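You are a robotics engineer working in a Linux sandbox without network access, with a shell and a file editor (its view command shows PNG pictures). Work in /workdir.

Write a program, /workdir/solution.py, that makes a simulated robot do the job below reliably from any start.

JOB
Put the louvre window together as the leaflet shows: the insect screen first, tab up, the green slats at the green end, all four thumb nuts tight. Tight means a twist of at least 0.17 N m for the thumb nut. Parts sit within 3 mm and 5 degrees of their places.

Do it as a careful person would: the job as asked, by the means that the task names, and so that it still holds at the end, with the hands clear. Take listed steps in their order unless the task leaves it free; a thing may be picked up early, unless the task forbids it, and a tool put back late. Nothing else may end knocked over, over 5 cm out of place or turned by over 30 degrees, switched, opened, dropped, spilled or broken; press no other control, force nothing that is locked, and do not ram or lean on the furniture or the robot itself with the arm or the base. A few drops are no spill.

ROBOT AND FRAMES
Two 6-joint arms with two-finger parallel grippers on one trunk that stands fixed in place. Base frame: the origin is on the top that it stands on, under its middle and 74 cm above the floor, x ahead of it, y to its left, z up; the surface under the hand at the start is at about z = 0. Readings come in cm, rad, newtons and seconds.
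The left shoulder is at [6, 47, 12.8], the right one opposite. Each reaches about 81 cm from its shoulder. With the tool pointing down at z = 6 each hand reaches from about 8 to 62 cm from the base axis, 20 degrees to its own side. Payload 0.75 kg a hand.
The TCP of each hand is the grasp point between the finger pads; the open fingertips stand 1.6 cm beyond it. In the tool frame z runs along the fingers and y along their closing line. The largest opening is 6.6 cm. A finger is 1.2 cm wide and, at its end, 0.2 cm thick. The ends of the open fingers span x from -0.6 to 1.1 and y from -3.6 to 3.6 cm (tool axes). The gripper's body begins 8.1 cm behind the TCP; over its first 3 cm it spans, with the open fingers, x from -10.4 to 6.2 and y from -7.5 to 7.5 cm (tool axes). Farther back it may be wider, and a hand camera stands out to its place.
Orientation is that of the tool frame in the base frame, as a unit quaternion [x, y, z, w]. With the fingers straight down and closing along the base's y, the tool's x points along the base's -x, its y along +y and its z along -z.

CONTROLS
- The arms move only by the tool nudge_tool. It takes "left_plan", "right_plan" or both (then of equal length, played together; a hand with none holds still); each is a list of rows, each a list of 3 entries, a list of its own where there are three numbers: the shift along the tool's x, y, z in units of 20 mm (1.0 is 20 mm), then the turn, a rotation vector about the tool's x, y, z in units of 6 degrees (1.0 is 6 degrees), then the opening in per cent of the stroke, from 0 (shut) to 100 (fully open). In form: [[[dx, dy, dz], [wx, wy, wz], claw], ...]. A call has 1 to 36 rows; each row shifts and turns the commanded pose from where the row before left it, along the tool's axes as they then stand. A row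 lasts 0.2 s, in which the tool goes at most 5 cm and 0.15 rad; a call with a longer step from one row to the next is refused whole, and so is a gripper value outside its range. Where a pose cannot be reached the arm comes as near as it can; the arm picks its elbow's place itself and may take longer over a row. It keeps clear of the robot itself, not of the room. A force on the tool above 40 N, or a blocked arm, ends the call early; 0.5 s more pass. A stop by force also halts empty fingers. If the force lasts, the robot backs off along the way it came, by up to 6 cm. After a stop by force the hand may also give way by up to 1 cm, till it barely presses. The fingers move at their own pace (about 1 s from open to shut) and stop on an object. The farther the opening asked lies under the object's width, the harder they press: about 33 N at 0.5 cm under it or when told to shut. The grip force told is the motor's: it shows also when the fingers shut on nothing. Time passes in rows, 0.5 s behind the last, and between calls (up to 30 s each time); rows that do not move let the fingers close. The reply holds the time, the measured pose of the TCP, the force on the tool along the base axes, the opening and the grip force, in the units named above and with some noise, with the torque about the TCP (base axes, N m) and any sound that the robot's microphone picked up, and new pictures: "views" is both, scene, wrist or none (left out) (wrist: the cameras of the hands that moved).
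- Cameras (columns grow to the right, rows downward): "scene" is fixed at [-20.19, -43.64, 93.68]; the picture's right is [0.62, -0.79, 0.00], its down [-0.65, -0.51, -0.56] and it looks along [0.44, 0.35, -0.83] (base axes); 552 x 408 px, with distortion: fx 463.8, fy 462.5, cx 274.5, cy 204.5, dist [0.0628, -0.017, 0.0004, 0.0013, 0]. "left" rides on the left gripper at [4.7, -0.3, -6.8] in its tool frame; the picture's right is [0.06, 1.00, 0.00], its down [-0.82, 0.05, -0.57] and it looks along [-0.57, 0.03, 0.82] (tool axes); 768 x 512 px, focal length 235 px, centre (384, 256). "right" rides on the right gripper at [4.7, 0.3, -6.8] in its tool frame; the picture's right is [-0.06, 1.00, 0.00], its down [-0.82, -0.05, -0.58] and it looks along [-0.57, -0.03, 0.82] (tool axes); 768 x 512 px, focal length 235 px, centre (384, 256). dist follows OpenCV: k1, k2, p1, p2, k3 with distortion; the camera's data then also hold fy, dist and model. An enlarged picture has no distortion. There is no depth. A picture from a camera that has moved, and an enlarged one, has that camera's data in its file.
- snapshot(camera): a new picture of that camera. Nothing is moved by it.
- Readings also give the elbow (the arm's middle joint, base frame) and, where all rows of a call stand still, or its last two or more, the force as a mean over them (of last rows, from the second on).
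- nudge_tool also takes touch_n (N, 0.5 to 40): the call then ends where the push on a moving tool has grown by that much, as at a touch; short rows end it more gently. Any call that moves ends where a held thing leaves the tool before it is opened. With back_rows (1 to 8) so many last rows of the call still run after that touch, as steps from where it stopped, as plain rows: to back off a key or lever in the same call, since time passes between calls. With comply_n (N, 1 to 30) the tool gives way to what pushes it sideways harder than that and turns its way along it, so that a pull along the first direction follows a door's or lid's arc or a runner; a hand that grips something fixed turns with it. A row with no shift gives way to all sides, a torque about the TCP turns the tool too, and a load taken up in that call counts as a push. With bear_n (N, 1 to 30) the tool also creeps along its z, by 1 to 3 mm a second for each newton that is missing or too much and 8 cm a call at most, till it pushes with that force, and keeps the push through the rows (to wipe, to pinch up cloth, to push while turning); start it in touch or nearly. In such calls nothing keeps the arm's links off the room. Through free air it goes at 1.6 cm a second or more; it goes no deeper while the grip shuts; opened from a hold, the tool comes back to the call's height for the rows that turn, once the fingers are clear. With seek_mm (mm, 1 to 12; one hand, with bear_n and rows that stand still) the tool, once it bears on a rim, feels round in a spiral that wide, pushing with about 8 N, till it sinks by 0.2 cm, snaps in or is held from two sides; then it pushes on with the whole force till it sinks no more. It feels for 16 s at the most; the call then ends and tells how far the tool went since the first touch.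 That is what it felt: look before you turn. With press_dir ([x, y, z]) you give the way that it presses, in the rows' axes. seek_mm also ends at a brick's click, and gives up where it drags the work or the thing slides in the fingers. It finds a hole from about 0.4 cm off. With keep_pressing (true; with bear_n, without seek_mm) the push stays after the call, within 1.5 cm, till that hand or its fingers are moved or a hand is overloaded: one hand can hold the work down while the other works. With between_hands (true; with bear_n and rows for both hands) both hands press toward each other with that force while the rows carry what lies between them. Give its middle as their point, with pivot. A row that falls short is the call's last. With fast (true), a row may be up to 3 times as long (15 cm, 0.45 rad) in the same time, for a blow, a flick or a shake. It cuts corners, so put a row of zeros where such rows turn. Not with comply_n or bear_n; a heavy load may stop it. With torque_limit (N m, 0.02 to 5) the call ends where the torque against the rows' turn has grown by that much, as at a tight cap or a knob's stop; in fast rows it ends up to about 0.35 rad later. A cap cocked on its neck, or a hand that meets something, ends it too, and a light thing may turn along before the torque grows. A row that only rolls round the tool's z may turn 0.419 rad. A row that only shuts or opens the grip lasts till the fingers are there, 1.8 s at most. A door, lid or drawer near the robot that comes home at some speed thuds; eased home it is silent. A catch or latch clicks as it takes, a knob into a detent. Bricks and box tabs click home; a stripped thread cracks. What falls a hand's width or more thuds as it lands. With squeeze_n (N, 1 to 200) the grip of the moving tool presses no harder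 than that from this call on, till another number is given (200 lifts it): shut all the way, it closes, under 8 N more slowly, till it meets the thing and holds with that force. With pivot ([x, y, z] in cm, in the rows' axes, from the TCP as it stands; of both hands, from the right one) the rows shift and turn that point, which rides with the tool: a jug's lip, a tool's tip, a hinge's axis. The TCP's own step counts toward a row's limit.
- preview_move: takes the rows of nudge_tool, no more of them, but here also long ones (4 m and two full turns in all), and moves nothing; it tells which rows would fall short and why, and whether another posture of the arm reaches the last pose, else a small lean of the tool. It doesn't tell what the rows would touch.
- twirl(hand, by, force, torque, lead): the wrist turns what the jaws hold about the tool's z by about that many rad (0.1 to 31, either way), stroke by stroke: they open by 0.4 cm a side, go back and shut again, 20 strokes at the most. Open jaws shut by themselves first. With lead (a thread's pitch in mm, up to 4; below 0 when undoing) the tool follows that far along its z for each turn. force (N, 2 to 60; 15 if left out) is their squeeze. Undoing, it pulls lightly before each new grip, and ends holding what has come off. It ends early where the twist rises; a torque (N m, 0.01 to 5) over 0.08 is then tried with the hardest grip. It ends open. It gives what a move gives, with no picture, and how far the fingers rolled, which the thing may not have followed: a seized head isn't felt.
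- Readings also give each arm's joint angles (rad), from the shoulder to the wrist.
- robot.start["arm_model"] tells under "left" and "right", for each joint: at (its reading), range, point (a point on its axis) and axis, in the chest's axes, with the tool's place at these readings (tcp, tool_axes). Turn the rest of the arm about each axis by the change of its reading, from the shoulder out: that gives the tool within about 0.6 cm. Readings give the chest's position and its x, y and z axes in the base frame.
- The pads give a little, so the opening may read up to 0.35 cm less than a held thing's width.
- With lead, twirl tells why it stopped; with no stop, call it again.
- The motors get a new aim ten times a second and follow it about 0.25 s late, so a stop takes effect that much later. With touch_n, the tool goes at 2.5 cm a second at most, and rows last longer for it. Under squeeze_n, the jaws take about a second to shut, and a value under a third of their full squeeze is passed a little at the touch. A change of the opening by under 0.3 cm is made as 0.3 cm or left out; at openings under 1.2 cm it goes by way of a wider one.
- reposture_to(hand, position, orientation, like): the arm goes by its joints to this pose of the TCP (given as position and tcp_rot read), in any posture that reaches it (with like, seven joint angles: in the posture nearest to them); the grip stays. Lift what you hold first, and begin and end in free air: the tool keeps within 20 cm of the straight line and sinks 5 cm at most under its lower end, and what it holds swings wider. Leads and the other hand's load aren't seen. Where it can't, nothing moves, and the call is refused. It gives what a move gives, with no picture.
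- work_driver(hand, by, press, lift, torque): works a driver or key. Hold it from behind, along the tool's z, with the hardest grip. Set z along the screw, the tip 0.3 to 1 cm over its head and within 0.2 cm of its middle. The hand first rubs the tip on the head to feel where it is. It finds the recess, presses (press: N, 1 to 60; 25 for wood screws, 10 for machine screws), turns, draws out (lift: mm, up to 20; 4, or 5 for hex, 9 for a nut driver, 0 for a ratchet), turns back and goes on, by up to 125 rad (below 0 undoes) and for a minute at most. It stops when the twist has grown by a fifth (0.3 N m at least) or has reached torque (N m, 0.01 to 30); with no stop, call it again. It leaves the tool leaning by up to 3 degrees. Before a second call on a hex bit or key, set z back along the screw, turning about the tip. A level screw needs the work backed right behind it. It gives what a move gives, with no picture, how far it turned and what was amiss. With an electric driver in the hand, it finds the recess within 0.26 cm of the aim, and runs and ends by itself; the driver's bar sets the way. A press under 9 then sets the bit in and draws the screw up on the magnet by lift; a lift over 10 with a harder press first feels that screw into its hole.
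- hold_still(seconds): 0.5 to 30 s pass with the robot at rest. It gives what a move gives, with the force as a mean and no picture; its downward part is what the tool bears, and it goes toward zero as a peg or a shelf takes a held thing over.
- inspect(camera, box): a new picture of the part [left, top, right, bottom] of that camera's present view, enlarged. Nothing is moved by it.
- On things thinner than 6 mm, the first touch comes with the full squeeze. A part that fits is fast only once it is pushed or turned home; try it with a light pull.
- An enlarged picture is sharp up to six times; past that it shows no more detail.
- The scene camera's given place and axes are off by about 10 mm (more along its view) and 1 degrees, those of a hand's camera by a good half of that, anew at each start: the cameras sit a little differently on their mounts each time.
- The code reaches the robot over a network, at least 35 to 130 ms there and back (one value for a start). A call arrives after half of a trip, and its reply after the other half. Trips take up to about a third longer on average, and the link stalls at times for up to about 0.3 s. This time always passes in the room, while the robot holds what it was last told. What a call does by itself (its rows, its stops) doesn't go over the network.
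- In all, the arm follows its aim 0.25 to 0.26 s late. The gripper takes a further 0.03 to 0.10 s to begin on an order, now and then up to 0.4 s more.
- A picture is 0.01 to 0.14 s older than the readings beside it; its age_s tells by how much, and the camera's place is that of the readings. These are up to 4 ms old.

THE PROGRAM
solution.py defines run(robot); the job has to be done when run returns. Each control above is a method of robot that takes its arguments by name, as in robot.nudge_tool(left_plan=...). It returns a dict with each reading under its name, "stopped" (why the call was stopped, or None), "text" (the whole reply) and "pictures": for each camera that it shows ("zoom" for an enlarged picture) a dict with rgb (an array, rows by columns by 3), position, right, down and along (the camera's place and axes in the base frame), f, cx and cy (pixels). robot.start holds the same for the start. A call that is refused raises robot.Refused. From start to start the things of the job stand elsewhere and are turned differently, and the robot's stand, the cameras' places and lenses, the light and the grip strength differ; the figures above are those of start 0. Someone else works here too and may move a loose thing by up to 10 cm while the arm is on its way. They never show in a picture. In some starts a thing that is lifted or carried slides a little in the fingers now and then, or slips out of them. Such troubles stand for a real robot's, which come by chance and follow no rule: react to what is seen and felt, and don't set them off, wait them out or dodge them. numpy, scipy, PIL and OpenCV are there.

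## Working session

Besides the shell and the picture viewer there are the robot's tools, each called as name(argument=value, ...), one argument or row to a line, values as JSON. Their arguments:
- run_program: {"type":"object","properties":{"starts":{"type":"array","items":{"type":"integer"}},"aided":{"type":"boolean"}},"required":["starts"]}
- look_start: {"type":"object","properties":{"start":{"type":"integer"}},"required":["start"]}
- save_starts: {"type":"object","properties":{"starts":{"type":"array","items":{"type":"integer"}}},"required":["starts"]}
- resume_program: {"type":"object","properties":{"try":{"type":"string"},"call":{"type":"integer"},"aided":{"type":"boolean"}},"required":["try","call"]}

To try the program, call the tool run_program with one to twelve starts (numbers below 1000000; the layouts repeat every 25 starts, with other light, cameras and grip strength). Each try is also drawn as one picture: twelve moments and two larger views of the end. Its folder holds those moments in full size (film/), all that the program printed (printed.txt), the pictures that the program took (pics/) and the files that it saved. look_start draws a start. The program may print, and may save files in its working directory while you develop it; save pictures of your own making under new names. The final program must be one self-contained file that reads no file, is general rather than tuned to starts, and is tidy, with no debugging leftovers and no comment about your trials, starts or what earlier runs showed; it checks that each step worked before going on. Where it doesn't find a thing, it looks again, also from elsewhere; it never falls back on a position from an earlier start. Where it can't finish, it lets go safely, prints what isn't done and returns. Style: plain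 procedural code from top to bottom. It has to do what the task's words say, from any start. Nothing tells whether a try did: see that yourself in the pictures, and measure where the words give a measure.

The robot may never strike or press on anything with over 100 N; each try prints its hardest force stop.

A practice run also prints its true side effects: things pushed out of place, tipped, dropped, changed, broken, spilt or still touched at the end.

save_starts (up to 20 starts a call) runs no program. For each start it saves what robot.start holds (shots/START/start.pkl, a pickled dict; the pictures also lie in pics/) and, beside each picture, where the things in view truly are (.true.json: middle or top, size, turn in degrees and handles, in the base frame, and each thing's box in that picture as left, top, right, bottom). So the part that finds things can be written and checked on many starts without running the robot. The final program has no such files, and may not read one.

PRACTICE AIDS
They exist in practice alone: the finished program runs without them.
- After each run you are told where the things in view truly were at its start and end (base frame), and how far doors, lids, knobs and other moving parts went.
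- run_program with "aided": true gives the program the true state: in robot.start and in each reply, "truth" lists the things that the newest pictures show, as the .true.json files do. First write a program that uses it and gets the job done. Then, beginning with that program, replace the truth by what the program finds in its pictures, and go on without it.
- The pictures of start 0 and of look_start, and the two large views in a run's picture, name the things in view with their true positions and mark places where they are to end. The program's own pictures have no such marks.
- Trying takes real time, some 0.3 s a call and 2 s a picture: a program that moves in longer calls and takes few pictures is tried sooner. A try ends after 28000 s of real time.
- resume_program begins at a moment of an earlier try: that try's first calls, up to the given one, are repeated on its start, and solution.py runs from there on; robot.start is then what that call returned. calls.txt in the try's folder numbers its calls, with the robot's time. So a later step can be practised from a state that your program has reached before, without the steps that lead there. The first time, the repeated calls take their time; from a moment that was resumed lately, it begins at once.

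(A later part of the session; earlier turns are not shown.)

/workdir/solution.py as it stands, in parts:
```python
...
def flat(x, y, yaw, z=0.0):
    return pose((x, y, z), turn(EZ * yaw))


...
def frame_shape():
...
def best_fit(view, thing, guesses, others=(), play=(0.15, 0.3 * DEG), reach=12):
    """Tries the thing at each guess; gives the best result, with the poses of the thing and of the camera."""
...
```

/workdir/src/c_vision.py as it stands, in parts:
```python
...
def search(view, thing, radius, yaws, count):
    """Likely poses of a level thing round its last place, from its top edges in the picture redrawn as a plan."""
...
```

View /workdir/runs/061_start102/o/0137_2.jpg

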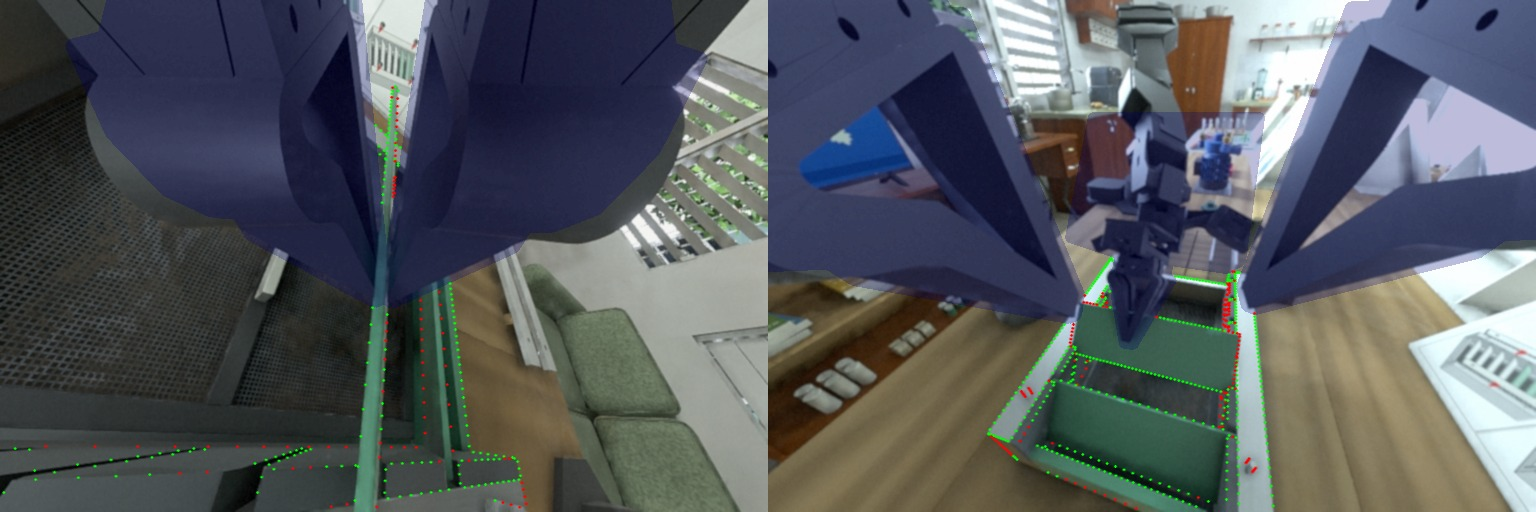

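```bash
cd /workdir && grep -n "relate slat" runs/061_start102/log.txt | cut -c1-220 | head -30; cat ed.py; cat build.py
```

```text
55: 109  239.8 relate slat ((0.52 603) (0.52 154)) off place [0.05 0.44 8.86] [2.36 0.07 -0.24] grip [-2.36 0.14 4.12] [-1.32 0.33 -0.16] frame [25.17 -4.69 -0.02] [-0.28 -0.39 -88.04]
56: 109  239.8 relate slat ((0.52 603) (0.52 154)) off place [0.05 0.44 8.86] [2.40 0.08 -0.23] grip [-2.36 0.14 4.12] [-1.36 0.32 -0.16] frame [25.17 -4.69 -0.02] [-0.28 -0.39 -88.04]
57: 109  239.8 relate slat ((0.52 603) (0.52 154)) off place [0.05 0.44 8.86] [2.39 0.09 -0.24] grip [-2.36 0.14 4.12] [-1.35 0.31 -0.16] frame [25.17 -4.69 -0.02] [-0.29 -0.39 -88.04]
58: 109  239.8 relate slat ((0.52 603) (0.52 154)) off place [0.05 0.44 8.86] [2.40 0.07 -0.23] grip [-2.36 0.14 4.12] [-1.35 0.33 -0.16] frame [25.17 -4.69 -0.02] [-0.28 -0.40 -88.04]
61: 114  250.1 relate slat ((0.52 514) (0.51 153)) off place [-0.24 0.21 4.79] [0.16 -0.24 0.06] grip [-2.12 0.14 4.23] [0.01 -0.09 0.04] frame [25.17 -4.70 -0.15] [-0.30 -0.47 -87.98]
62: 114  250.1 relate slat ((0.52 512) (0.47 154)) off place [-0.27 0.08 4.84] [-1.18 -0.02 0.14] grip [-2.09 0.01 4.18] [1.34 -0.30 -0.03] frame [25.17 -4.70 -0.15] [-0.30 -0.48 -87.99]
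63: 114  250.1 relate slat ((0.52 515) (0.51 157)) off place [-0.25 0.22 4.79] [0.30 -0.23 0.05] grip [-2.12 0.15 4.22] [-0.15 -0.10 0.04] frame [25.17 -4.69 -0.15] [-0.31 -0.46 -87.98]
64: 114  250.1 relate slat ((0.52 513) (0.47 154)) off place [-0.26 0.09 4.84] [-1.10 -0.05 0.13] grip [-2.10 0.02 4.18] [1.26 -0.28 -0.03] frame [25.17 -4.70 -0.15] [-0.30 -0.48 -87.99]
66: 119  257.8 relate slat ((0.52 691) (0.77 156)) off place [-0.05 0.15 0.02] [0.75 0.16 0.02] grip [-2.16 0.62 10.41] [-0.32 -0.18 -0.00] frame [25.16 -4.69 -0.14] [-0.55 -0.37 -88.15]
74: 132  284.6 relate slat ((0.56 670) (0.51 156)) off place [0.03 0.27 8.87] [1.35 0.39 0.04] grip [-2.48 0.06 4.17] [-0.45 0.14 0.05] frame [25.17 -4.69 -0.02] [-0.19 -0.55 -87.96]
75: 132  284.6 relate slat ((0.56 671) (0.53 156)) off place [-0.00 0.44 8.83] [3.12 0.50 0.04] grip [-2.44 0.24 4.21] [-2.23 0.02 0.05] frame [25.17 -4.69 -0.02] [-0.20 -0.54 -87.97]
76: 132  284.6 relate slat ((0.56 670) (0.52 156)) off place [0.02 0.36 8.85] [2.31 0.46 0.03] grip [-2.46 0.16 4.19] [-1.42 0.06 0.05] frame [25.17 -4.69 -0.02] [-0.20 -0.54 -87.97]
77: 132  284.6 relate slat ((0.56 670) (0.52 156)) off place [0.02 0.34 8.85] [2.13 0.43 0.04] grip [-2.46 0.14 4.19] [-1.24 0.09 0.05] frame [25.17 -4.69 -0.02] [-0.19 -0.55 -87.97]
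80: 137  295.2 relate slat ((0.57 609) (0.47 156)) off place [-0.23 0.03 4.83] [-0.41 -0.21 0.04] grip [-2.18 -0.01 4.14] [0.58 -0.23 -0.02] frame [25.18 -4.72 -0.08] [-0.45 -0.59 -88.06]
81: 137  295.2 relate slat ((0.58 607) (0.46 156)) off place [-0.24 0.02 4.83] [-0.50 -0.20 0.04] grip [-2.17 -0.01 4.15] [0.67 -0.24 -0.01] frame [25.18 -4.73 -0.09] [-0.43 -0.59 -88.07]
82: 137  295.2 relate slat ((0.57 608) (0.47 155)) off place [-0.24 0.02 4.83] [-0.50 -0.21 0.04] grip [-2.17 -0.01 4.14] [0.68 -0.22 -0.01] frame [25.18 -4.72 -0.08] [-0.44 -0.59 -88.06]
83: 137  295.2 relate slat ((0.57 607) (0.46 156)) off place [-0.24 0.02 4.83] [-0.50 -0.20 0.04] grip [-2.17 -0.01 4.15] [0.67 -0.23 -0.01] frame [25.18 -4.73 -0.09] [-0.43 -0.59 -88.07]
86: 154  337.6 relate slat ((0.55 668) (0.48 154)) off place [-0.23 0.21 9.03] [0.92 0.56 -0.26] grip [-2.50 0.09 4.16] [-0.30 0.00 0.04] frame [25.20 -4.67 -0.02] [-0.07 -0.51 -88.05]
87: 154  337.6 relate slat ((0.55 672) (0.49 155)) off place [-0.27 0.39 9.00] [2.80 0.69 -0.27] grip [-2.47 0.27 4.20] [-2.18 -0.17 0.02] frame [25.20 -4.67 -0.02] [-0.10 -0.48 -88.06]
88: 154  337.6 relate slat ((0.55 667) (0.48 155)) off place [-0.24 0.26 9.02] [1.51 0.60 -0.27] grip [-2.50 0.15 4.17] [-0.89 -0.05 0.03] frame [25.20 -4.67 -0.02] [-0.08 -0.49 -88.05]
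89: 154  337.6 relate slat ((0.55 667) (0.48 155)) off place [-0.24 0.25 9.03] [1.39 0.59 -0.27] grip [-2.50 0.13 4.17] [-0.77 -0.03 0.03] frame [25.20 -4.67 -0.02] [-0.08 -0.50 -88.05]
92: 159  347.9 relate slat ((0.57 609) (0.47 157)) off place [0.24 0.02 4.99] [-0.95 -0.00 0.06] grip [-2.66 -0.01 4.14] [1.00 -0.34 -0.10] frame [25.15 -4.69 -0.07] [-0.50 -0.45 -88.02]
93: 159  347.9 relate slat ((0.57 611) (0.49 155)) off place [-0.24 0.02 4.98] [-0.94 -0.00 0.05] grip [-2.18 -0.01 4.14] [0.99 -0.35 -0.09] frame [25.15 -4.69 -0.07] [-0.50 -0.45 -88.02]
94: 159  347.9 relate slat ((0.57 611) (0.49 155)) off place [-0.23 0.03 4.98] [-0.94 0.01 0.05] grip [-2.18 -0.01 4.14] [0.98 -0.35 -0.09] frame [25.15 -4.69 -0.07] [-0.50 -0.45 -88.02]
95: 159  347.9 relate slat ((0.57 611) (0.49 155)) off place [-0.23 0.02 4.98] [-0.94 -0.00 0.05] grip [-2.18 -0.01 4.14] [0.99 -0.34 -0.09] frame [25.15 -4.69 -0.07] [-0.50 -0.45 -88.02]
97: 164  355.8 relate slat ((0.55 742) (0.90 120)) off place [0.29 0.22 0.03] [1.72 0.25 0.04] grip [-2.78 0.66 10.45] [-1.92 -0.76 0.12] frame [25.18 -4.69 -0.10] [-0.48 -0.48 -88.07]
105: 177  382.3 relate slat ((0.55 645) (0.68 157)) off place [-0.06 0.32 8.91] [0.32 0.21 0.31] grip [-2.15 -0.01 4.31] [0.29 0.12 -0.20] frame [25.19 -4.67 -0.08] [-0.21 -0.37 -88.02]
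106: 177  382.3 relate slat ((0.55 645) (0.68 157)) off place [-0.06 0.32 8.91] [0.32 0.21 0.31] grip [-2.15 -0.01 4.31] [0.29 0.12 -0.20] frame [25.19 -4.67 -0.08] [-0.21 -0.37 -88.02]
107: 177  382.3 relate slat ((0.55 645) (0.68 157)) off place [-0.06 0.32 8.91] [0.32 0.22 0.31] grip [-2.15 -0.01 4.31] [0.29 0.11 -0.20] frame [25.19 -4.67 -0.08] [-0.21 -0.36 -88.02]
108: 177  382.3 relate slat ((0.55 645) (0.68 157)) off place [-0.06 0.32 8.91] [0.32 0.21 0.31] grip [-2.15 -0.01 4.31] [0.29 0.12 -0.20] frame [25.19 -4.67 -0.08] [-0.21 -0.37 -88.02]
def sub(p,a,b):
    p='/workdir/src/'+p;s=open(p).read();assert s.count(a)>=1,(p,a);open(p,'w').write(s.replace(a,b))
def cut(p,a,b,new):
    p='/workdir/src/'+p;s=open(p).read();i=s.index(a);j=s.index(b,i) if b else len(s);open(p,'w').write(s[:i]+new+s[j:])
import glob,sys,re
final=len(sys.argv)>1 and sys.argv[1]=='final'
parts=[open(f).read() for f in sorted(glob.glob('/workdir/src/[a-y]_*.py'))]
s=''.join(parts)
if final:
    s='\n'.join(l for l in s.split('\n') if '#DEV' not in l)
else:
    s+='\n\n'+open('/workdir/devkit.py').read()
    if len(sys.argv)>1: s+='\n\n'+open(sys.argv[1]).read()
open('/workdir/solution.py','w').write(s)
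compile(s,'solution.py','exec')
```

```bash
cd /workdir && sed -n 45,104p runs/061_start102/log.txt | grep -v "relate slat" | cut -c1-220; grep -h "relate" runs/061_*/log.txt | python3 -c "
import sys,re,collections
d=collections.defaultdict(list)
for l in sys.stdin:
    m=re.search(r'relate (\w+) \(\(([\d.]+) (\d+)\) \(([\d.]+) (\d+)\)\)',l)
    if m: d[m[1]].append((float(m[2]),float(m[4])))
import numpy as np
for k,v in d.items():
    v=np.array(v); print(k,len(v),np.percentile(v[:,0],[0,1,5,50]),np.percentile(v[:,1],[0,1,5,50]))
"
```

```text
  85  184.1 gripped frame [-0.05 0.01 0.07]
  86  185.5   width 2.98
  94  205.4 spot frame 282.15 ((0.50 517 [25.14 -4.62] -88.26) (0.50 517 [25.14 -4.58] -88.29) (0.38 510 [25.18 -8.30] -88.39))
  94  205.4 turned [25.14 -4.62] -88.26 goal [25.00 -4.00]
  96  210.7 SAVED slat0
  99  217.4 spot rack 108.35 ((0.86 201 [31.45 21.36] -89.41) (0.86 202 [31.48 21.40] -89.27) (0.86 202 [31.47 21.35] -89.36))
 100  220.7   settle [0.02 0.01 0.03] [-1.04 -2.08 3.89 2.71 -6.49 1.87]
 102  222.2 spot rack 47.85 ((0.85 89 [31.48 21.35] -89.40))
 102  222.2 gripped rack [-0.02 -0.07 0.04]
 103  223.6   width 0.22
 110  243.2   settle [0.11 0.39 0.22] [2.84 2.56 6.69 -8.66 -4.90 11.44]
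 111  245.7   settle [0.04 0.03 0.07] [-0.97 3.25 -5.71 -1.27 6.59 1.95]
 114  250.1 entered slat [1.01 1.08] (-1.10 4.60 -0.60)
 119  257.8 left slat [0.04 0.08 0.05]
 119  257.8 SAVED slat1
 122  266.0 spot rack 100.65 ((0.86 183 [31.47 21.35] -89.42) (0.86 183 [31.47 21.35] -89.40) (0.81 147 [31.45 22.31] -89.47))
 123  269.2   settle [0.04 0.02 0.01] [1.28 -1.09 1.92 -1.56 -4.47 -2.42]
 125  270.9 spot rack 45.65 ((0.86 83 [31.49 21.35] -89.49))
 125  270.9 gripped rack [0.01 -0.09 0.01]
 126  272.1   width 0.22
 133  288.1   settle [0.06 0.20 0.13] [-4.47 2.14 1.89 15.90 1.73 -16.18]
 134  290.7   settle [0.07 0.11 0.09] [1.37 -3.56 3.95 -6.90 1.95 7.24]
 137  295.2 NOTE retry the slat is not where it should be
 147  319.1 spot frame 280.50 ((0.53 507 [25.07 -4.51] -88.40) (0.53 507 [25.05 -4.49] -88.37) (0.52 507 [25.05 -4.48] -88.45))
 155  341.0   settle [0.01 0.24 0.03] [-0.80 0.78 -0.98 -9.23 8.75 9.66]
 156  343.6   settle [0.03 0.10 0.09] [1.62 1.46 1.17 -5.19 -2.60 7.29]
 159  347.9 entered slat [0.85 0.85] (0.10 4.00 -0.60)
 164  355.8 left slat [0.32 0.06 0.07]
 164  355.8 SAVED slat2
 167  364.1 spot rack 115.50 ((0.89 211 [31.42 21.33] -89.42) (0.89 211 [31.42 21.35] -89.39) (0.89 211 [31.40 21.38] -89.42))
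 168  367.3   settle [0.06 0.11 0.08] [2.96 -5.56 3.21 2.28 -2.98 0.45]
 170  368.9 spot rack 53.35 ((0.85 98 [31.46 21.36] -89.42))
 170  368.9 gripped rack [-0.07 -0.19 -0.09]
 171  370.1   width 0.22
screen 279 [0.51   0.5378 0.56   0.63  ] [0.34   0.3978 0.43   0.68  ]
slat 309 [0.52 0.52 0.55 0.64] [0.46 0.47 0.51 0.71]
strip 72 [0.56   0.5742 0.6    0.68  ] [0.71 0.71 0.71 0.88]
nut 219 [0.62 0.63 0.65 0.7 ] [0.6   0.61  0.659 0.75 ]
```

```bash
cd /workdir && for d in runs/05[0-9]_* runs/06*; do [ -f $d/log.txt ] && grep -h "frame seen" $d/log.txt | python3 -c "
import sys,re
v=[re.search(r'seen (\w+) \(([\d.]+) (\d+)\)',l) for l in sys.stdin]
if v: print('$d',' '.join(m[1][0]+m[2] for m in v))
"; done | tail -50; grep -h "spot" runs/06*/log.txt runs/05*/log.txt | python3 -c "
import sys,re,collections
d=collections.defaultdict(list)
for l in sys.stdin:
    m=re.search(r'spot (\w+) [\d.]+ \(\(([\d.]+) (\d+) .*?\)( \(|\))',l)
    if m: d[m[1],m[4]].append(float(m[2]))
import numpy as np
for k,v in d.items():
    v=np.array(v); print(k,len(v),np.percentile(v,[0,1,5,10,25,50]))
"
```

```text
runs/054_start10 r0.67 r0.77 r0.74 r0.66 r0.69 r0.77 l0.73 l0.73 l0.73 l0.68 l0.72 l0.72
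runs/054_start12 r0.75 r0.80 r0.78 r0.71 r0.76 r0.81 l0.76 l0.76 l0.72 l0.70 l0.76 l0.74
runs/054_start5 r0.68 r0.79 r0.76 r0.70 r0.71 r0.80 l0.72 l0.74 l0.70 l0.71 l0.72 l0.74
runs/054_start9 r0.77 r0.85 r0.83 r0.75 r0.76 r0.85 l0.75 l0.75 l0.69 l0.71 l0.74 l0.71
runs/056_start50 r0.60 r0.71 r0.65 r0.63 r0.62 r0.72 l0.76 l0.77 l0.74 l0.71 l0.75 l0.76
runs/056_start51 r0.71 r0.80 r0.77 r0.68 r0.72 r0.79 l0.65 l0.65 l0.61 l0.58 l0.65 l0.63
runs/056_start54 r0.59 r0.67 r0.62 r0.56 r0.59 r0.66 l0.73 l0.75 l0.71 l0.67 l0.70 l0.72
runs/056_start55 r0.66 r0.77 r0.71 r0.69 r0.71 r0.77 l0.71 l0.75 l0.73 l0.66 l0.71 l0.71
runs/056_start58 r0.75 r0.80 r0.79 r0.71 r0.77 r0.77 l0.69 l0.67 l0.65 l0.60 l0.71 l0.67
runs/056_start59 r0.66 r0.77 r0.70 r0.70 r0.69 r0.77 l0.59 l0.66 l0.62 l0.60 l0.60 l0.66
runs/056_start60 r0.72 r0.81 r0.78 r0.72 r0.74 r0.80 l0.76 l0.78 l0.77 l0.71 l0.79 l0.76
runs/056_start61 r0.77 r0.82 r0.81 r0.73 r0.77 r0.80 l0.73 l0.79 l0.76 l0.69 l0.75 l0.74
runs/056_start62 r0.74 r0.81 r0.75 r0.71 r0.73 r0.79 l0.74 l0.75 l0.75 l0.68 l0.73 l0.72
runs/056_start63 r0.52 r0.66 r0.59 r0.58 r0.53 r0.68 r0.62 r0.50 l0.67 l0.78 l0.72 l0.73 l0.70 l0.76
runs/056_start66 r0.60 r0.64 r0.64 r0.62 r0.64 r0.59 l0.73 l0.78 l0.78 l0.66 l0.72 l0.74
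runs/056_start70 r0.62 r0.72 r0.65 r0.60 r0.63 r0.71 l0.75 l0.77 l0.76 l0.72 l0.74 l0.75
runs/059_start77 r0.67 r0.77 r0.72 r0.64 r0.69 r0.75 l0.74 l0.73 l0.71 l0.64 l0.73 l0.72
runs/059_start78 r0.68 r0.79 r0.76 r0.68 r0.70 r0.78 l0.74 l0.75 l0.73 l0.69 l0.74 l0.72
runs/059_start81 r0.70 r0.71 r0.69 r0.67 r0.67 r0.65 l0.76 l0.80 l0.78 l0.68 l0.72 l0.76
runs/059_start82 r0.69 r0.82 r0.78 r0.72 r0.71 r0.80 l0.83 l0.82 l0.80 l0.77 l0.77 l0.81
runs/059_start84 r0.61 r0.70 r0.68 r0.68 r0.65 r0.70 l0.75 l0.80 l0.73 l0.67 l0.70 l0.76
runs/059_start89 r0.70 r0.82 r0.75 r0.75 r0.72 r0.85 l0.63 l0.77 l0.72 l0.68 l0.62 l0.75
runs/060_start77 r0.67 r0.77 r0.72 r0.64 r0.70 r0.75 l0.75 l0.74 l0.71 l0.64 l0.74 l0.72
runs/060_start81 r0.70 r0.71 r0.68 r0.67 r0.66 r0.65 l0.76 l0.79 l0.79 l0.68 l0.71 l0.76
runs/060_start82 r0.68 r0.82 r0.77 r0.73 r0.72 r0.78 l0.83 l0.81 l0.79 l0.76 l0.78 l0.81
runs/060_start84 r0.62 r0.70 r0.69 r0.68 r0.65 r0.70 l0.75 l0.80 l0.74 l0.68 l0.70 l0.76
runs/060_start89 r0.70 r0.82 r0.76 r0.74 r0.71 r0.85 l0.64 l0.77 l0.72 l0.68 l0.63 l0.75
runs/061_start102 r0.60 r0.71 r0.63 r0.58 r0.64 r0.69 l0.71 l0.72 l0.67 l0.65 l0.72 l0.72
runs/061_start103 r0.78 r0.83 r0.85 r0.75 r0.78 r0.83 l0.64 l0.64 l0.60 l0.57 l0.64 l0.61
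runs/061_start106 r0.72 r0.77 r0.71 r0.67 r0.68 r0.77 l0.78 l0.76 l0.74 l0.70 l0.75 l0.73
runs/061_start107 r0.64 r0.70 r0.68 r0.65 r0.69 r0.69 l0.75 l0.79 l0.77 l0.68 l0.71 l0.76
runs/061_start109 r0.73 r0.81 r0.81 r0.74 r0.75 r0.79 l0.76 l0.77 l0.77 l0.68 l0.74 l0.72
runs/061_start114 r0.64 r0.79 r0.73 r0.70 r0.66 r0.82 l0.50 l0.61 l0.56 l0.59 l0.52 l0.65 l0.56 l0.53
runs/061_start116 r0.70 r0.77 r0.74 r0.66 r0.72 r0.77 l0.61 l0.63 l0.60 l0.56 l0.63 l0.58
runs/061_start120 r0.68 r0.76 r0.73 r0.66 r0.69 r0.76 l0.74 l0.76 l0.72 l0.69 l0.76 l0.74
runs/061_start124 r0.73 r0.78 r0.74 r0.70 r0.74 r0.75 l0.78 l0.82 l0.82 l0.71 l0.78 l0.81
runs/061_start125 r0.73 r0.80 r0.76 r0.68 r0.74 r0.79 l0.69 l0.68 l0.64 l0.60 l0.68 l0.66
runs/061_start136 r0.72 r0.78 r0.78 r0.71 r0.74 r0.80 l0.72 l0.79 l0.79 l0.70 l0.73 l0.74
runs/061_start137 r0.76 r0.83 r0.79 r0.74 r0.75 r0.81 l0.70 l0.71 l0.69 l0.63 l0.69 l0.67
('rack', ' (') 313 [0.01   0.0364 0.36   0.73   0.85   0.88  ]
('screen', ' (') 78 [0.31   0.6026 0.7425 0.78   0.81   0.86  ]
('screen', ')') 50 [0.62   0.6935 0.789  0.809  0.83   0.855 ]
('frame', ' (') 224 [0.04  0.04  0.07  0.523 0.61  0.71 ]
('frame', ')') 43 [0.63   0.6468 0.71   0.712  0.73   0.74  ]
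('rack', ')') 214 [0.51   0.5465 0.7365 0.76   0.79   0.84  ]
('slat', ')') 77 [0.    0.    0.02  0.316 0.56  0.79 ]
('strip', ' (') 139 [0.45  0.469 0.679 0.804 0.88  0.92 ]
('strip', ')') 86 [0.85   0.867  0.8925 0.9    0.92   0.93  ]
('nut', ' (') 238 [0.61   0.6337 0.68   0.717  0.76   0.81  ]
('nut', ')') 241 [0.01 0.01 0.56 0.59 0.65 0.71]
('wheel', ' (') 75 [0.32   0.3422 0.377  0.39   0.43   0.54  ]
('wheel', ')') 3 [0.54   0.5402 0.541  0.542  0.545  0.55  ]
```

```bash
cd /workdir && ls runs/061_start114/pics | head -20; ls runs/061_start114/o | head; cat devkit.py | head -80
```

```text
000_left.json
000_left.png
000_right.json
000_right.png
000_scene.json
000_scene.png
008_right.json
008_right.png
012_right.json
012_right.png
016_right.json
016_right.png
020_right.json
020_right.png
024_right.json
024_right.png
028_right.json
028_right.png
035_left.json
035_left.png
0007_1.jpg
0007_1.pkl
0010_2.jpg
0010_2.pkl
0013_3.jpg
0013_3.pkl
0016_4.jpg
0016_4.pkl
0019_5.jpg
0019_5.pkl
import pickle,time,os,json,sys
np.set_printoptions(precision=2,suppress=True,linewidth=250)
DEV=dict(n=0,time=0,calls=0,truth=None,pics=0)
def _fmt(x):
    if isinstance(x,(float,np.floating)): return f'{x:.2f}'
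    if isinstance(x,np.ndarray): return '['+' '.join(_fmt(v) for v in x)+']'
    if isinstance(x,(list,tuple)): return '('+' '.join(_fmt(v) for v in x)+')'
    return str(x)
def dev_log(*a):
    with open('log.txt','a') as f: f.write(f"{DEV['calls']:4d} {DEV['time']:6.1f} "+' '.join(_fmt(x) for x in a)+'\n')
def dev_reply(arm,reply):
    DEV['time']=reply.get('time',0);DEV['calls']+=1;DEV['reply']=reply
    if reply.get('truth'): DEV['truth']=reply['truth']
    with open('replies.txt','a') as f: f.write(f"--- {DEV['calls']} {arm['name']} "+' | '.join(l for l in reply['text'].split('\n') if not l.startswith((arm['other']['name']+'_',arm['other']['name']+' joints','chest')))+'\n')
def dev_draw(views,sought,others=(),tag=''):
    os.makedirs('o',exist_ok=True);ims=[]
    for view in views:
        im=(255*(view['image'].clip(0,255)/255)**0.75).astype(np.uint8)[:,:,::-1].copy()
        im[view['mask']]=im[view['mask']]//4*3+np.array([30,0,0],np.uint8)
        for t in sought:
            P,px,n,m=visible_edges(view,t,list(sought)+list(others))
            if not len(P): continue
            o,s=edge_candidates(view,px,n,m,3);mt=(s*np.exp(-.5*(o/0.8)**2)).max(1)
            for p,k in zip(px,mt): cv2.circle(im,tuple((p*16).astype(int)),12,(0,255,0) if k>.4 else (0,0,255),-1,cv2.LINE_AA,4)
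        ims.append(im[::-1,::-1])
    DEV['n']+=1
    name=f"o/{DEV['calls']:04d}_{DEV['n']%10}{tag}"
    cv2.imwrite(name+'.jpg',np.hstack(ims),[1,92])
    slim=lambda ts:[{k:v for k,v in t.items() if k in('kind','T','place','mix')} for t in ts]
    pickle.dump(([dict(v,image=cv2.imencode('.png',v['image'].round().clip(0,255).astype(np.uint8))[1],mask=np.packbits(v['mask']),size=v['mask'].shape) for v in views],slim(sought),slim(others),DEV['truth']),open(name+'.pkl','wb'))
def dev_save(name,cell):
    arms=cell['arms'];robot=arms[0]['robot']
    for a in arms: a['robot']=None
    pickle.dump((cell,DEV['calls']),open(f'state_{name}.pkl','wb'))
    for a in arms: a['robot']=robot
    dev_log('SAVED',name)
def dev_load(path,robot):
    cell,DEV['calls']=pickle.load(open(path,'rb'))
    for a in cell['arms']: a['robot']=robot
    return cell
def dev_truth(*names):
    for t in DEV['truth'] or []:
        if any(n in t['name'] for n in names): dev_log('   TRUE',t['name'],t['centre'],t['yaw'],t['tilt'],t['foot_top_z'])

def dev_summary():
    L=open('log.txt').read().split('\n')
    n=lambda w:sum(w in l for l in L)
    print('twists',[l.split()[4] for l in L if 'nut done' in l],'entered',n('entered'),'gripped',n('gripped'),'started',n('started'),'|',' ; '.join(l[:100] for l in L if ('STOP' in l and 'torque grew' not in l) or 'FAILED' in l or 'NOTE' in l))

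def dev_slat_truth(near,name='slat'):
    ts=[t for t in DEV['truth'] if t['name'].endswith(name)]
    t=min(ts,key=lambda t:np.hypot(*(np.array(t['centre'][:2])-near[:2]))-10*(t['tilt']>8))
    return t['centre'],t['yaw'],t['tilt'],t['foot_top_z']
```

```bash
cd /workdir && cat > t11.py <<'E'
import cv2,numpy as np,glob,re
rows=[]
for d in sorted(glob.glob('runs/056_*')+glob.glob('runs/059_*')+glob.glob('runs/061_*')):
    L=open(d+'/log.txt').read()
    for name in ('left','right'):
        sh=[float(x) for x in re.findall(r'frame seen %s \(([\d.]+)'%name,L)]
        im=cv2.imread(f'{d}/pics/000_{name}.png').astype(np.float32)
        g=cv2.GaussianBlur(im,(0,0),0.6).mean(2)
        def grad(a): return np.hypot(cv2.Sobel(a,-1,1,0),cv2.Sobel(a,-1,0,1))/8
        f,c=grad(g),grad(cv2.GaussianBlur(g,(0,0),2.0))
        m=c>np.percentile(c,98)
        ratio=np.median(cv2.dilate(f,np.ones((3,3)))[m]/c[m])
        raw=im.mean(2);noise=np.median(np.abs(cv2.Laplacian(raw,-1)))
        rows.append((np.mean(sh),d[5:],name,ratio,noise,im.mean()))
for r in sorted(rows): print('%.2f %s %s ratio %.2f noise %.1f mean %.0f'%r)
E
python3 t11.py
```

```text
0.56 061_start114 left ratio 2.04 noise 3.7 mean 89
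0.58 056_start63 right ratio 2.05 noise 3.0 mean 106
0.60 061_start116 left ratio 2.06 noise 3.7 mean 91
0.61 056_start54 right ratio 2.06 noise 4.3 mean 113
0.62 061_start103 left ratio 2.16 noise 2.7 mean 102
0.62 056_start59 left ratio 2.22 noise 4.7 mean 116
0.62 056_start66 right ratio 2.12 noise 2.7 mean 87
0.63 056_start51 left ratio 2.23 noise 3.7 mean 80
0.64 061_start102 right ratio 2.09 noise 3.3 mean 86
0.65 056_start50 right ratio 2.15 noise 3.0 mean 74
0.65 056_start70 right ratio 2.19 noise 5.7 mean 95
0.66 061_start125 left ratio 2.30 noise 4.7 mean 100
0.66 056_start58 left ratio 2.27 noise 2.0 mean 82
0.67 059_start84 right ratio 2.36 noise 4.0 mean 89
0.67 061_start107 right ratio 2.38 noise 3.7 mean 96
0.68 059_start81 right ratio 2.33 noise 4.0 mean 86
0.68 061_start137 left ratio 2.31 noise 2.3 mean 95
0.69 059_start89 left ratio 2.53 noise 4.7 mean 81
0.70 061_start102 left ratio 2.37 noise 3.0 mean 97
0.71 059_start77 right ratio 2.26 noise 2.0 mean 94
0.71 056_start55 left ratio 2.46 noise 3.3 mean 99
0.71 059_start77 left ratio 2.52 noise 3.3 mean 105
0.71 056_start54 left ratio 2.53 noise 3.0 mean 106
0.71 061_start120 right ratio 2.34 noise 2.0 mean 76
0.71 056_start59 right ratio 2.52 noise 2.7 mean 99
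0.72 056_start55 right ratio 2.49 noise 6.0 mean 85
0.72 061_start106 right ratio 2.39 noise 2.0 mean 71
0.72 061_start114 right ratio 2.61 noise 5.7 mean 73
0.73 056_start63 left ratio 2.54 noise 2.3 mean 100
0.73 061_start116 right ratio 2.41 noise 2.0 mean 86
0.73 059_start78 left ratio 2.61 noise 2.3 mean 100
0.73 056_start62 left ratio 2.52 noise 5.3 mean 84
0.73 059_start78 right ratio 2.48 noise 2.3 mean 80
0.73 056_start66 left ratio 2.60 noise 4.0 mean 76
0.73 059_start84 left ratio 2.62 noise 2.7 mean 109
0.73 061_start120 left ratio 2.66 noise 4.7 mean 81
0.74 061_start109 left ratio 2.70 noise 3.7 mean 74
0.74 061_start124 right ratio 2.50 noise 2.3 mean 86
0.74 056_start61 left ratio 2.66 noise 2.0 mean 105
0.74 061_start107 left ratio 2.64 noise 4.3 mean 66
0.74 061_start106 left ratio 2.86 noise 1.7 mean 83
0.74 061_start136 left ratio 2.73 noise 4.0 mean 91
0.75 056_start51 right ratio 2.52 noise 2.0 mean 86
0.75 056_start50 left ratio 2.73 noise 5.0 mean 96
0.75 056_start70 left ratio 2.74 noise 2.3 mean 85
0.75 059_start81 left ratio 2.65 noise 3.0 mean 101
0.75 061_start125 right ratio 2.49 noise 2.3 mean 78
0.75 059_start82 right ratio 2.54 noise 5.3 mean 75
0.75 056_start62 right ratio 2.54 noise 2.7 mean 77
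0.76 061_start136 right ratio 2.78 noise 4.3 mean 80
0.76 056_start60 left ratio 2.76 noise 3.0 mean 100
0.76 056_start60 right ratio 2.55 noise 4.0 mean 73
0.77 056_start58 right ratio 2.67 noise 5.3 mean 82
0.77 059_start89 right ratio 3.01 noise 3.0 mean 81
0.77 061_start109 right ratio 2.75 noise 3.0 mean 77
0.78 061_start137 right ratio 2.75 noise 2.7 mean 94
0.78 056_start61 right ratio 2.75 noise 6.3 mean 97
0.79 061_start124 left ratio 2.77 noise 3.0 mean 100
0.80 059_start82 left ratio 3.02 noise 3.3 mean 79
0.80 061_start103 right ratio 2.75 noise 3.0 mean 96
```

```bash
cd /workdir && python3 build.py && cat > t12.py <<'E'
import cv2,numpy as np,glob,re,pickle,sys
from solution import *
def crisp(image):
    g=image.mean(2)
    fine,coarse=[np.hypot(cv2.Sobel(a,-1,1,0),cv2.Sobel(a,-1,0,1)) for a in (g,cv2.GaussianBlur(g,(0,0),2.0))]
    m=coarse>np.percentile(coarse,98)
    return np.median(cv2.dilate(fine,np.ones((3,3)))[m]/coarse[m])
def boost(im,k,s=1.2): return im+k*(im-cv2.GaussianBlur(im,(0,0),s))
def load(p):
    views,sought,others,_=pickle.load(open(p,'rb'))
    for v in views:
        v['image']=cv2.imdecode(v['image'],1).astype(np.float32);v['mask']=np.unpackbits(v['mask'])[:v['size'][0]*v['size'][1]].reshape(v['size']).astype(bool)
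    return views,sought,others
for d,name in (('061_start114','left'),('056_start63','right'),('061_start102','right'),('061_start125','left'),('061_start103','right')):
    im=cv2.GaussianBlur(cv2.imread(f'runs/{d}/pics/000_{name}.png').astype(np.float32),(0,0),0.6)
    ps=sorted(glob.glob(f'runs/{d}/o/*.pkl'))
    n=len(re.findall('frame seen right',open(f'runs/{d}/log.txt').read()))
    ps=ps[:5] if name=='right' else ps[n:n+5]
    for k in (0,0.5,1,1.5,2):
        out=[];bad=[]
        for p in ps:
            views,sought,_=load(p);v=views[0];v['image']=boost(v['image'],k)
            fr=dict(kind='frame',shape=frame_shape(),T=sought[0]['T'],parts=[])
            out.append(best_fit(v,fr,[fr['T']])[0][0])
            bad.append(best_fit(v,fr,[fr['T']@flat(6,5,0.6)])[0][0])
        print(d,name,k,'%.2f'%crisp(boost(im,k)),np.array(out),np.array(bad))
E
python3 t12.py
```

```text
061_start114 left 0 2.04 [0.5  0.61 0.56 0.59 0.52] [0.08 0.11 0.1  0.14 0.09]
061_start114 left 0.5 2.20 [0.54 0.65 0.6  0.63 0.56] [0.1  0.12 0.11 0.16 0.11]
061_start114 left 1 2.34 [0.57 0.67 0.64 0.66 0.59] [0.13 0.14 0.13 0.17 0.13]
061_start114 left 1.5 2.48 [0.59 0.69 0.66 0.68 0.61] [0.15 0.16 0.15 0.19 0.14]
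061_start114 left 2 2.60 [0.6  0.71 0.68 0.69 0.63] [0.17 0.18 0.17 0.2  0.17]
056_start63 right 0 2.05 [0.52 0.66 0.58 0.58 0.53] [0.08 0.07 0.07 0.09 0.09]
056_start63 right 0.5 2.23 [0.55 0.7  0.62 0.61 0.57] [0.09 0.08 0.08 0.1  0.1 ]
056_start63 right 1 2.38 [0.57 0.71 0.64 0.63 0.59] [0.11 0.09 0.1  0.11 0.11]
056_start63 right 1.5 2.52 [0.59 0.72 0.65 0.64 0.61] [0.11 0.1  0.11 0.13 0.13]
056_start63 right 2 2.64 [0.61 0.73 0.66 0.65 0.62] [0.13 0.11 0.12 0.14 0.13]
061_start102 right 0 2.09 [0.6  0.71 0.63 0.58 0.64] [0.1  0.1  0.12 0.12 0.09]
061_start102 right 0.5 2.26 [0.64 0.74 0.67 0.6  0.67] [0.11 0.11 0.16 0.14 0.12]
061_start102 right 1 2.42 [0.66 0.76 0.7  0.62 0.69] [0.13 0.12 0.16 0.15 0.12]
061_start102 right 1.5 2.56 [0.68 0.77 0.71 0.64 0.71] [0.15 0.14 0.17 0.17 0.14]
061_start102 right 2 2.69 [0.69 0.78 0.72 0.65 0.72] [0.15 0.15 0.18 0.18 0.15]
061_start125 left 0 2.30 [0.69 0.68 0.64 0.6  0.68] [0.12 0.09 0.11 0.12 0.13]
061_start125 left 0.5 2.53 [0.72 0.71 0.68 0.64 0.71] [0.13 0.12 0.13 0.14 0.14]
061_start125 left 1 2.74 [0.74 0.74 0.71 0.67 0.73] [0.15 0.13 0.14 0.16 0.16]
061_start125 left 1.5 2.92 [0.76 0.76 0.73 0.69 0.74] [0.17 0.14 0.15 0.17 0.18]
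061_start125 left 2 3.08 [0.77 0.77 0.74 0.7  0.75] [0.18 0.17 0.17 0.19 0.2 ]
061_start103 right 0 2.75 [0.78 0.83 0.85 0.75 0.78] [0.09 0.11 0.15 0.15 0.12]
061_start103 right 0.5 3.10 [0.81 0.85 0.87 0.78 0.81] [0.1  0.13 0.16 0.17 0.13]
061_start103 right 1 3.41 [0.83 0.87 0.88 0.8  0.82] [0.13 0.15 0.18 0.19 0.15]
061_start103 right 1.5 3.69 [0.84 0.87 0.89 0.81 0.83] [0.15 0.17 0.19 0.21 0.16]
061_start103 right 2 3.94 [0.85 0.88 0.9  0.82 0.85] [0.17 0.18 0.21 0.22 0.18]
```

```bash
cd /workdir && cat > t13.py <<'E'
import re,glob,collections,sys
for f in sorted(sum([glob.glob(f'runs/{r}_*/log.txt') for r in sys.argv[1:]],[])):
    d=collections.defaultdict(dict)
    for l in open(f):
        m=re.search(r'^ *(\d+) .*relate (\w+) \(\(([\d.]+) (\d+)\) \(([\d.]+) (\d+)\)\)',l)
        if m: d[m[2]][m[1]]=max(d[m[2]].get(m[1],(0,0)),(float(m[5]),float(m[3])))
    print(f[5:-8],{k:(sorted(x[0] for x in v.values())[:3],min(x[1] for x in v.values())) for k,v in d.items()})
E
python3 t13.py 056 059 061
```

```text
056_start50 {'screen': ([0.69, 0.73, 0.74], 0.69), 'slat': ([0.63, 0.65, 0.7], 0.58), 'strip': ([0.85, 0.87, 0.88], 0.68), 'nut': ([0.66, 0.68, 0.72], 0.7)}
056_start51 {'screen': ([0.7, 0.73, 0.8], 0.59), 'slat': ([0.63, 0.65, 0.66], 0.6), 'strip': ([0.83, 0.85, 0.86], 0.61), 'nut': ([0.64, 0.67, 0.67], 0.67)}
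056_start54 {'screen': ([0.67, 0.7, 0.73], 0.65), 'slat': ([0.62, 0.64, 0.67], 0.51), 'strip': ([0.84, 0.85, 0.87], 0.65), 'nut': ([0.66, 0.67, 0.71], 0.66)}
056_start55 {'screen': ([0.69, 0.71, 0.72], 0.65), 'slat': ([0.62, 0.71, 0.75], 0.55), 'strip': ([0.83, 0.88, 0.88], 0.67), 'nut': ([0.75, 0.75, 0.75], 0.68)}
056_start58 {'screen': ([0.72, 0.74, 0.77], 0.63), 'slat': ([0.64, 0.64, 0.69], 0.61), 'strip': ([0.84, 0.86, 0.89], 0.64), 'nut': ([0.68, 0.7, 0.71], 0.68)}
056_start59 {'screen': ([0.63, 0.67, 0.72], 0.58), 'slat': ([0.61, 0.67, 0.69], 0.61), 'strip': ([0.76, 0.78, 0.87], 0.61), 'nut': ([0.71, 0.72, 0.74], 0.67)}
056_start60 {'screen': ([0.7, 0.74, 0.8], 0.73), 'slat': ([0.74, 0.75, 0.75], 0.62)}
056_start61 {'screen': ([0.66, 0.72, 0.78], 0.67), 'slat': ([0.71, 0.72, 0.73], 0.61), 'strip': ([0.8, 0.89, 0.9], 0.66), 'nut': ([0.71, 0.73, 0.73], 0.67)}
056_start62 {'screen': ([0.7, 0.7, 0.71], 0.68), 'slat': ([0.65, 0.69, 0.7], 0.61), 'strip': ([0.84, 0.88, 0.9], 0.67), 'nut': ([0.69, 0.71, 0.73], 0.69)}
056_start63 {'screen': ([0.56, 0.71, 0.77], 0.69), 'slat': ([0.68, 0.69, 0.7], 0.59), 'strip': ([0.69, 0.85, 0.86], 0.63), 'nut': ([0.68, 0.71, 0.71], 0.63)}
056_start66 {'screen': ([0.56, 0.68, 0.72], 0.7), 'slat': ([0.77, 0.79, 0.8], 0.53), 'strip': ([0.69, 0.84, 0.87], 0.62), 'nut': ([0.4, 0.63, 0.69], 0.3)}
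056_start70 {'screen': ([0.65, 0.7, 0.79], 0.69), 'slat': ([0.62, 0.63, 0.66], 0.58), 'strip': ([0.84, 0.87, 0.87], 0.64), 'nut': ([0.7, 0.7, 0.71], 0.64)}
059_start77 {'screen': ([0.71, 0.72, 0.79], 0.68), 'slat': ([0.68, 0.69, 0.69], 0.56)}
059_start78 {'screen': ([0.69, 0.71, 0.72], 0.65), 'slat': ([0.62, 0.68, 0.71], 0.6), 'strip': ([0.84, 0.85, 0.87], 0.68), 'nut': ([0.64, 0.68, 0.71], 0.63)}
059_start81 {'screen': ([0.69, 0.71, 0.72], 0.69), 'slat': ([0.77, 0.79, 0.79], 0.6)}
059_start82 {'screen': ([0.63, 0.66, 0.76], 0.72), 'slat': ([0.69, 0.74, 0.76], 0.62)}
059_start84 {'screen': ([0.68, 0.73, 0.76], 0.72)}
059_start89 {'screen': ([0.7, 0.76, 0.78], 0.7), 'slat': ([0.72, 0.74, 0.76], 0.62), 'strip': ([0.82, 0.9, 0.9], 0.63), 'nut': ([0.7, 0.71, 0.72], 0.68)}
061_start102 {'screen': ([0.69, 0.71, 0.77], 0.64), 'slat': ([0.47, 0.49, 0.49], 0.52), 'strip': ([0.81, 0.84, 0.86], 0.62), 'nut': ([0.68, 0.69, 0.7], 0.64)}
061_start103 {'screen': ([0.69, 0.74, 0.77], 0.63), 'slat': ([0.7, 0.71, 0.73], 0.62), 'strip': ([0.87, 0.87, 0.88], 0.56), 'nut': ([0.69, 0.69, 0.72], 0.65)}
061_start106 {'screen': ([0.7, 0.79, 0.79], 0.69), 'slat': ([0.65, 0.66, 0.67], 0.57), 'strip': ([0.86, 0.88, 0.88], 0.69), 'nut': ([0.67, 0.7, 0.7], 0.69)}
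061_start107 {'screen': ([0.63, 0.65, 0.68], 0.67), 'slat': ([0.72, 0.8, 0.82], 0.6), 'strip': ([0.71, 0.83, 0.87], 0.62), 'nut': ([0.68, 0.7, 0.72], 0.63)}
061_start109 {'screen': ([0.74, 0.77, 0.77], 0.71), 'slat': ([0.71, 0.72, 0.73], 0.59), 'strip': ([0.84, 0.89, 0.9], 0.68), 'nut': ([0.61, 0.66, 0.7], 0.68)}
061_start114 {'screen': ([0.61, 0.66, 0.66], 0.59)}
061_start116 {'screen': ([0.6, 0.65, 0.75], 0.6), 'slat': ([0.56, 0.59, 0.65], 0.59), 'strip': ([0.84, 0.85, 0.87], 0.6), 'nut': ([0.7, 0.71, 0.71], 0.67)}
061_start120 {'screen': ([0.71, 0.72, 0.75], 0.71), 'slat': ([0.65, 0.68, 0.69], 0.61), 'strip': ([0.86, 0.88, 0.89], 0.67), 'nut': ([0.69, 0.7, 0.72], 0.68)}
061_start124 {'screen': ([0.67, 0.74, 0.77], 0.74), 'slat': ([0.67, 0.78, 0.79], 0.62), 'strip': ([0.71, 0.86, 0.86], 0.64), 'nut': ([0.7, 0.72, 0.73], 0.67)}
061_start125 {'screen': ([0.7, 0.73, 0.74], 0.6), 'slat': ([0.58, 0.58, 0.59], 0.57), 'strip': ([0.8, 0.84, 0.86], 0.62), 'nut': ([0.72, 0.74, 0.74], 0.66)}
061_start136 {'screen': ([0.68, 0.79, 0.81], 0.68), 'slat': ([0.71, 0.72, 0.73], 0.61), 'strip': ([0.81, 0.9, 0.9], 0.66), 'nut': ([0.65, 0.72, 0.73], 0.68)}
061_start137 {'screen': ([0.7, 0.71, 0.72], 0.64), 'slat': ([0.66, 0.7, 0.72], 0.6), 'strip': ([0.83, 0.87, 0.87], 0.64), 'nut': ([0.7, 0.72, 0.73], 0.62)}
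```

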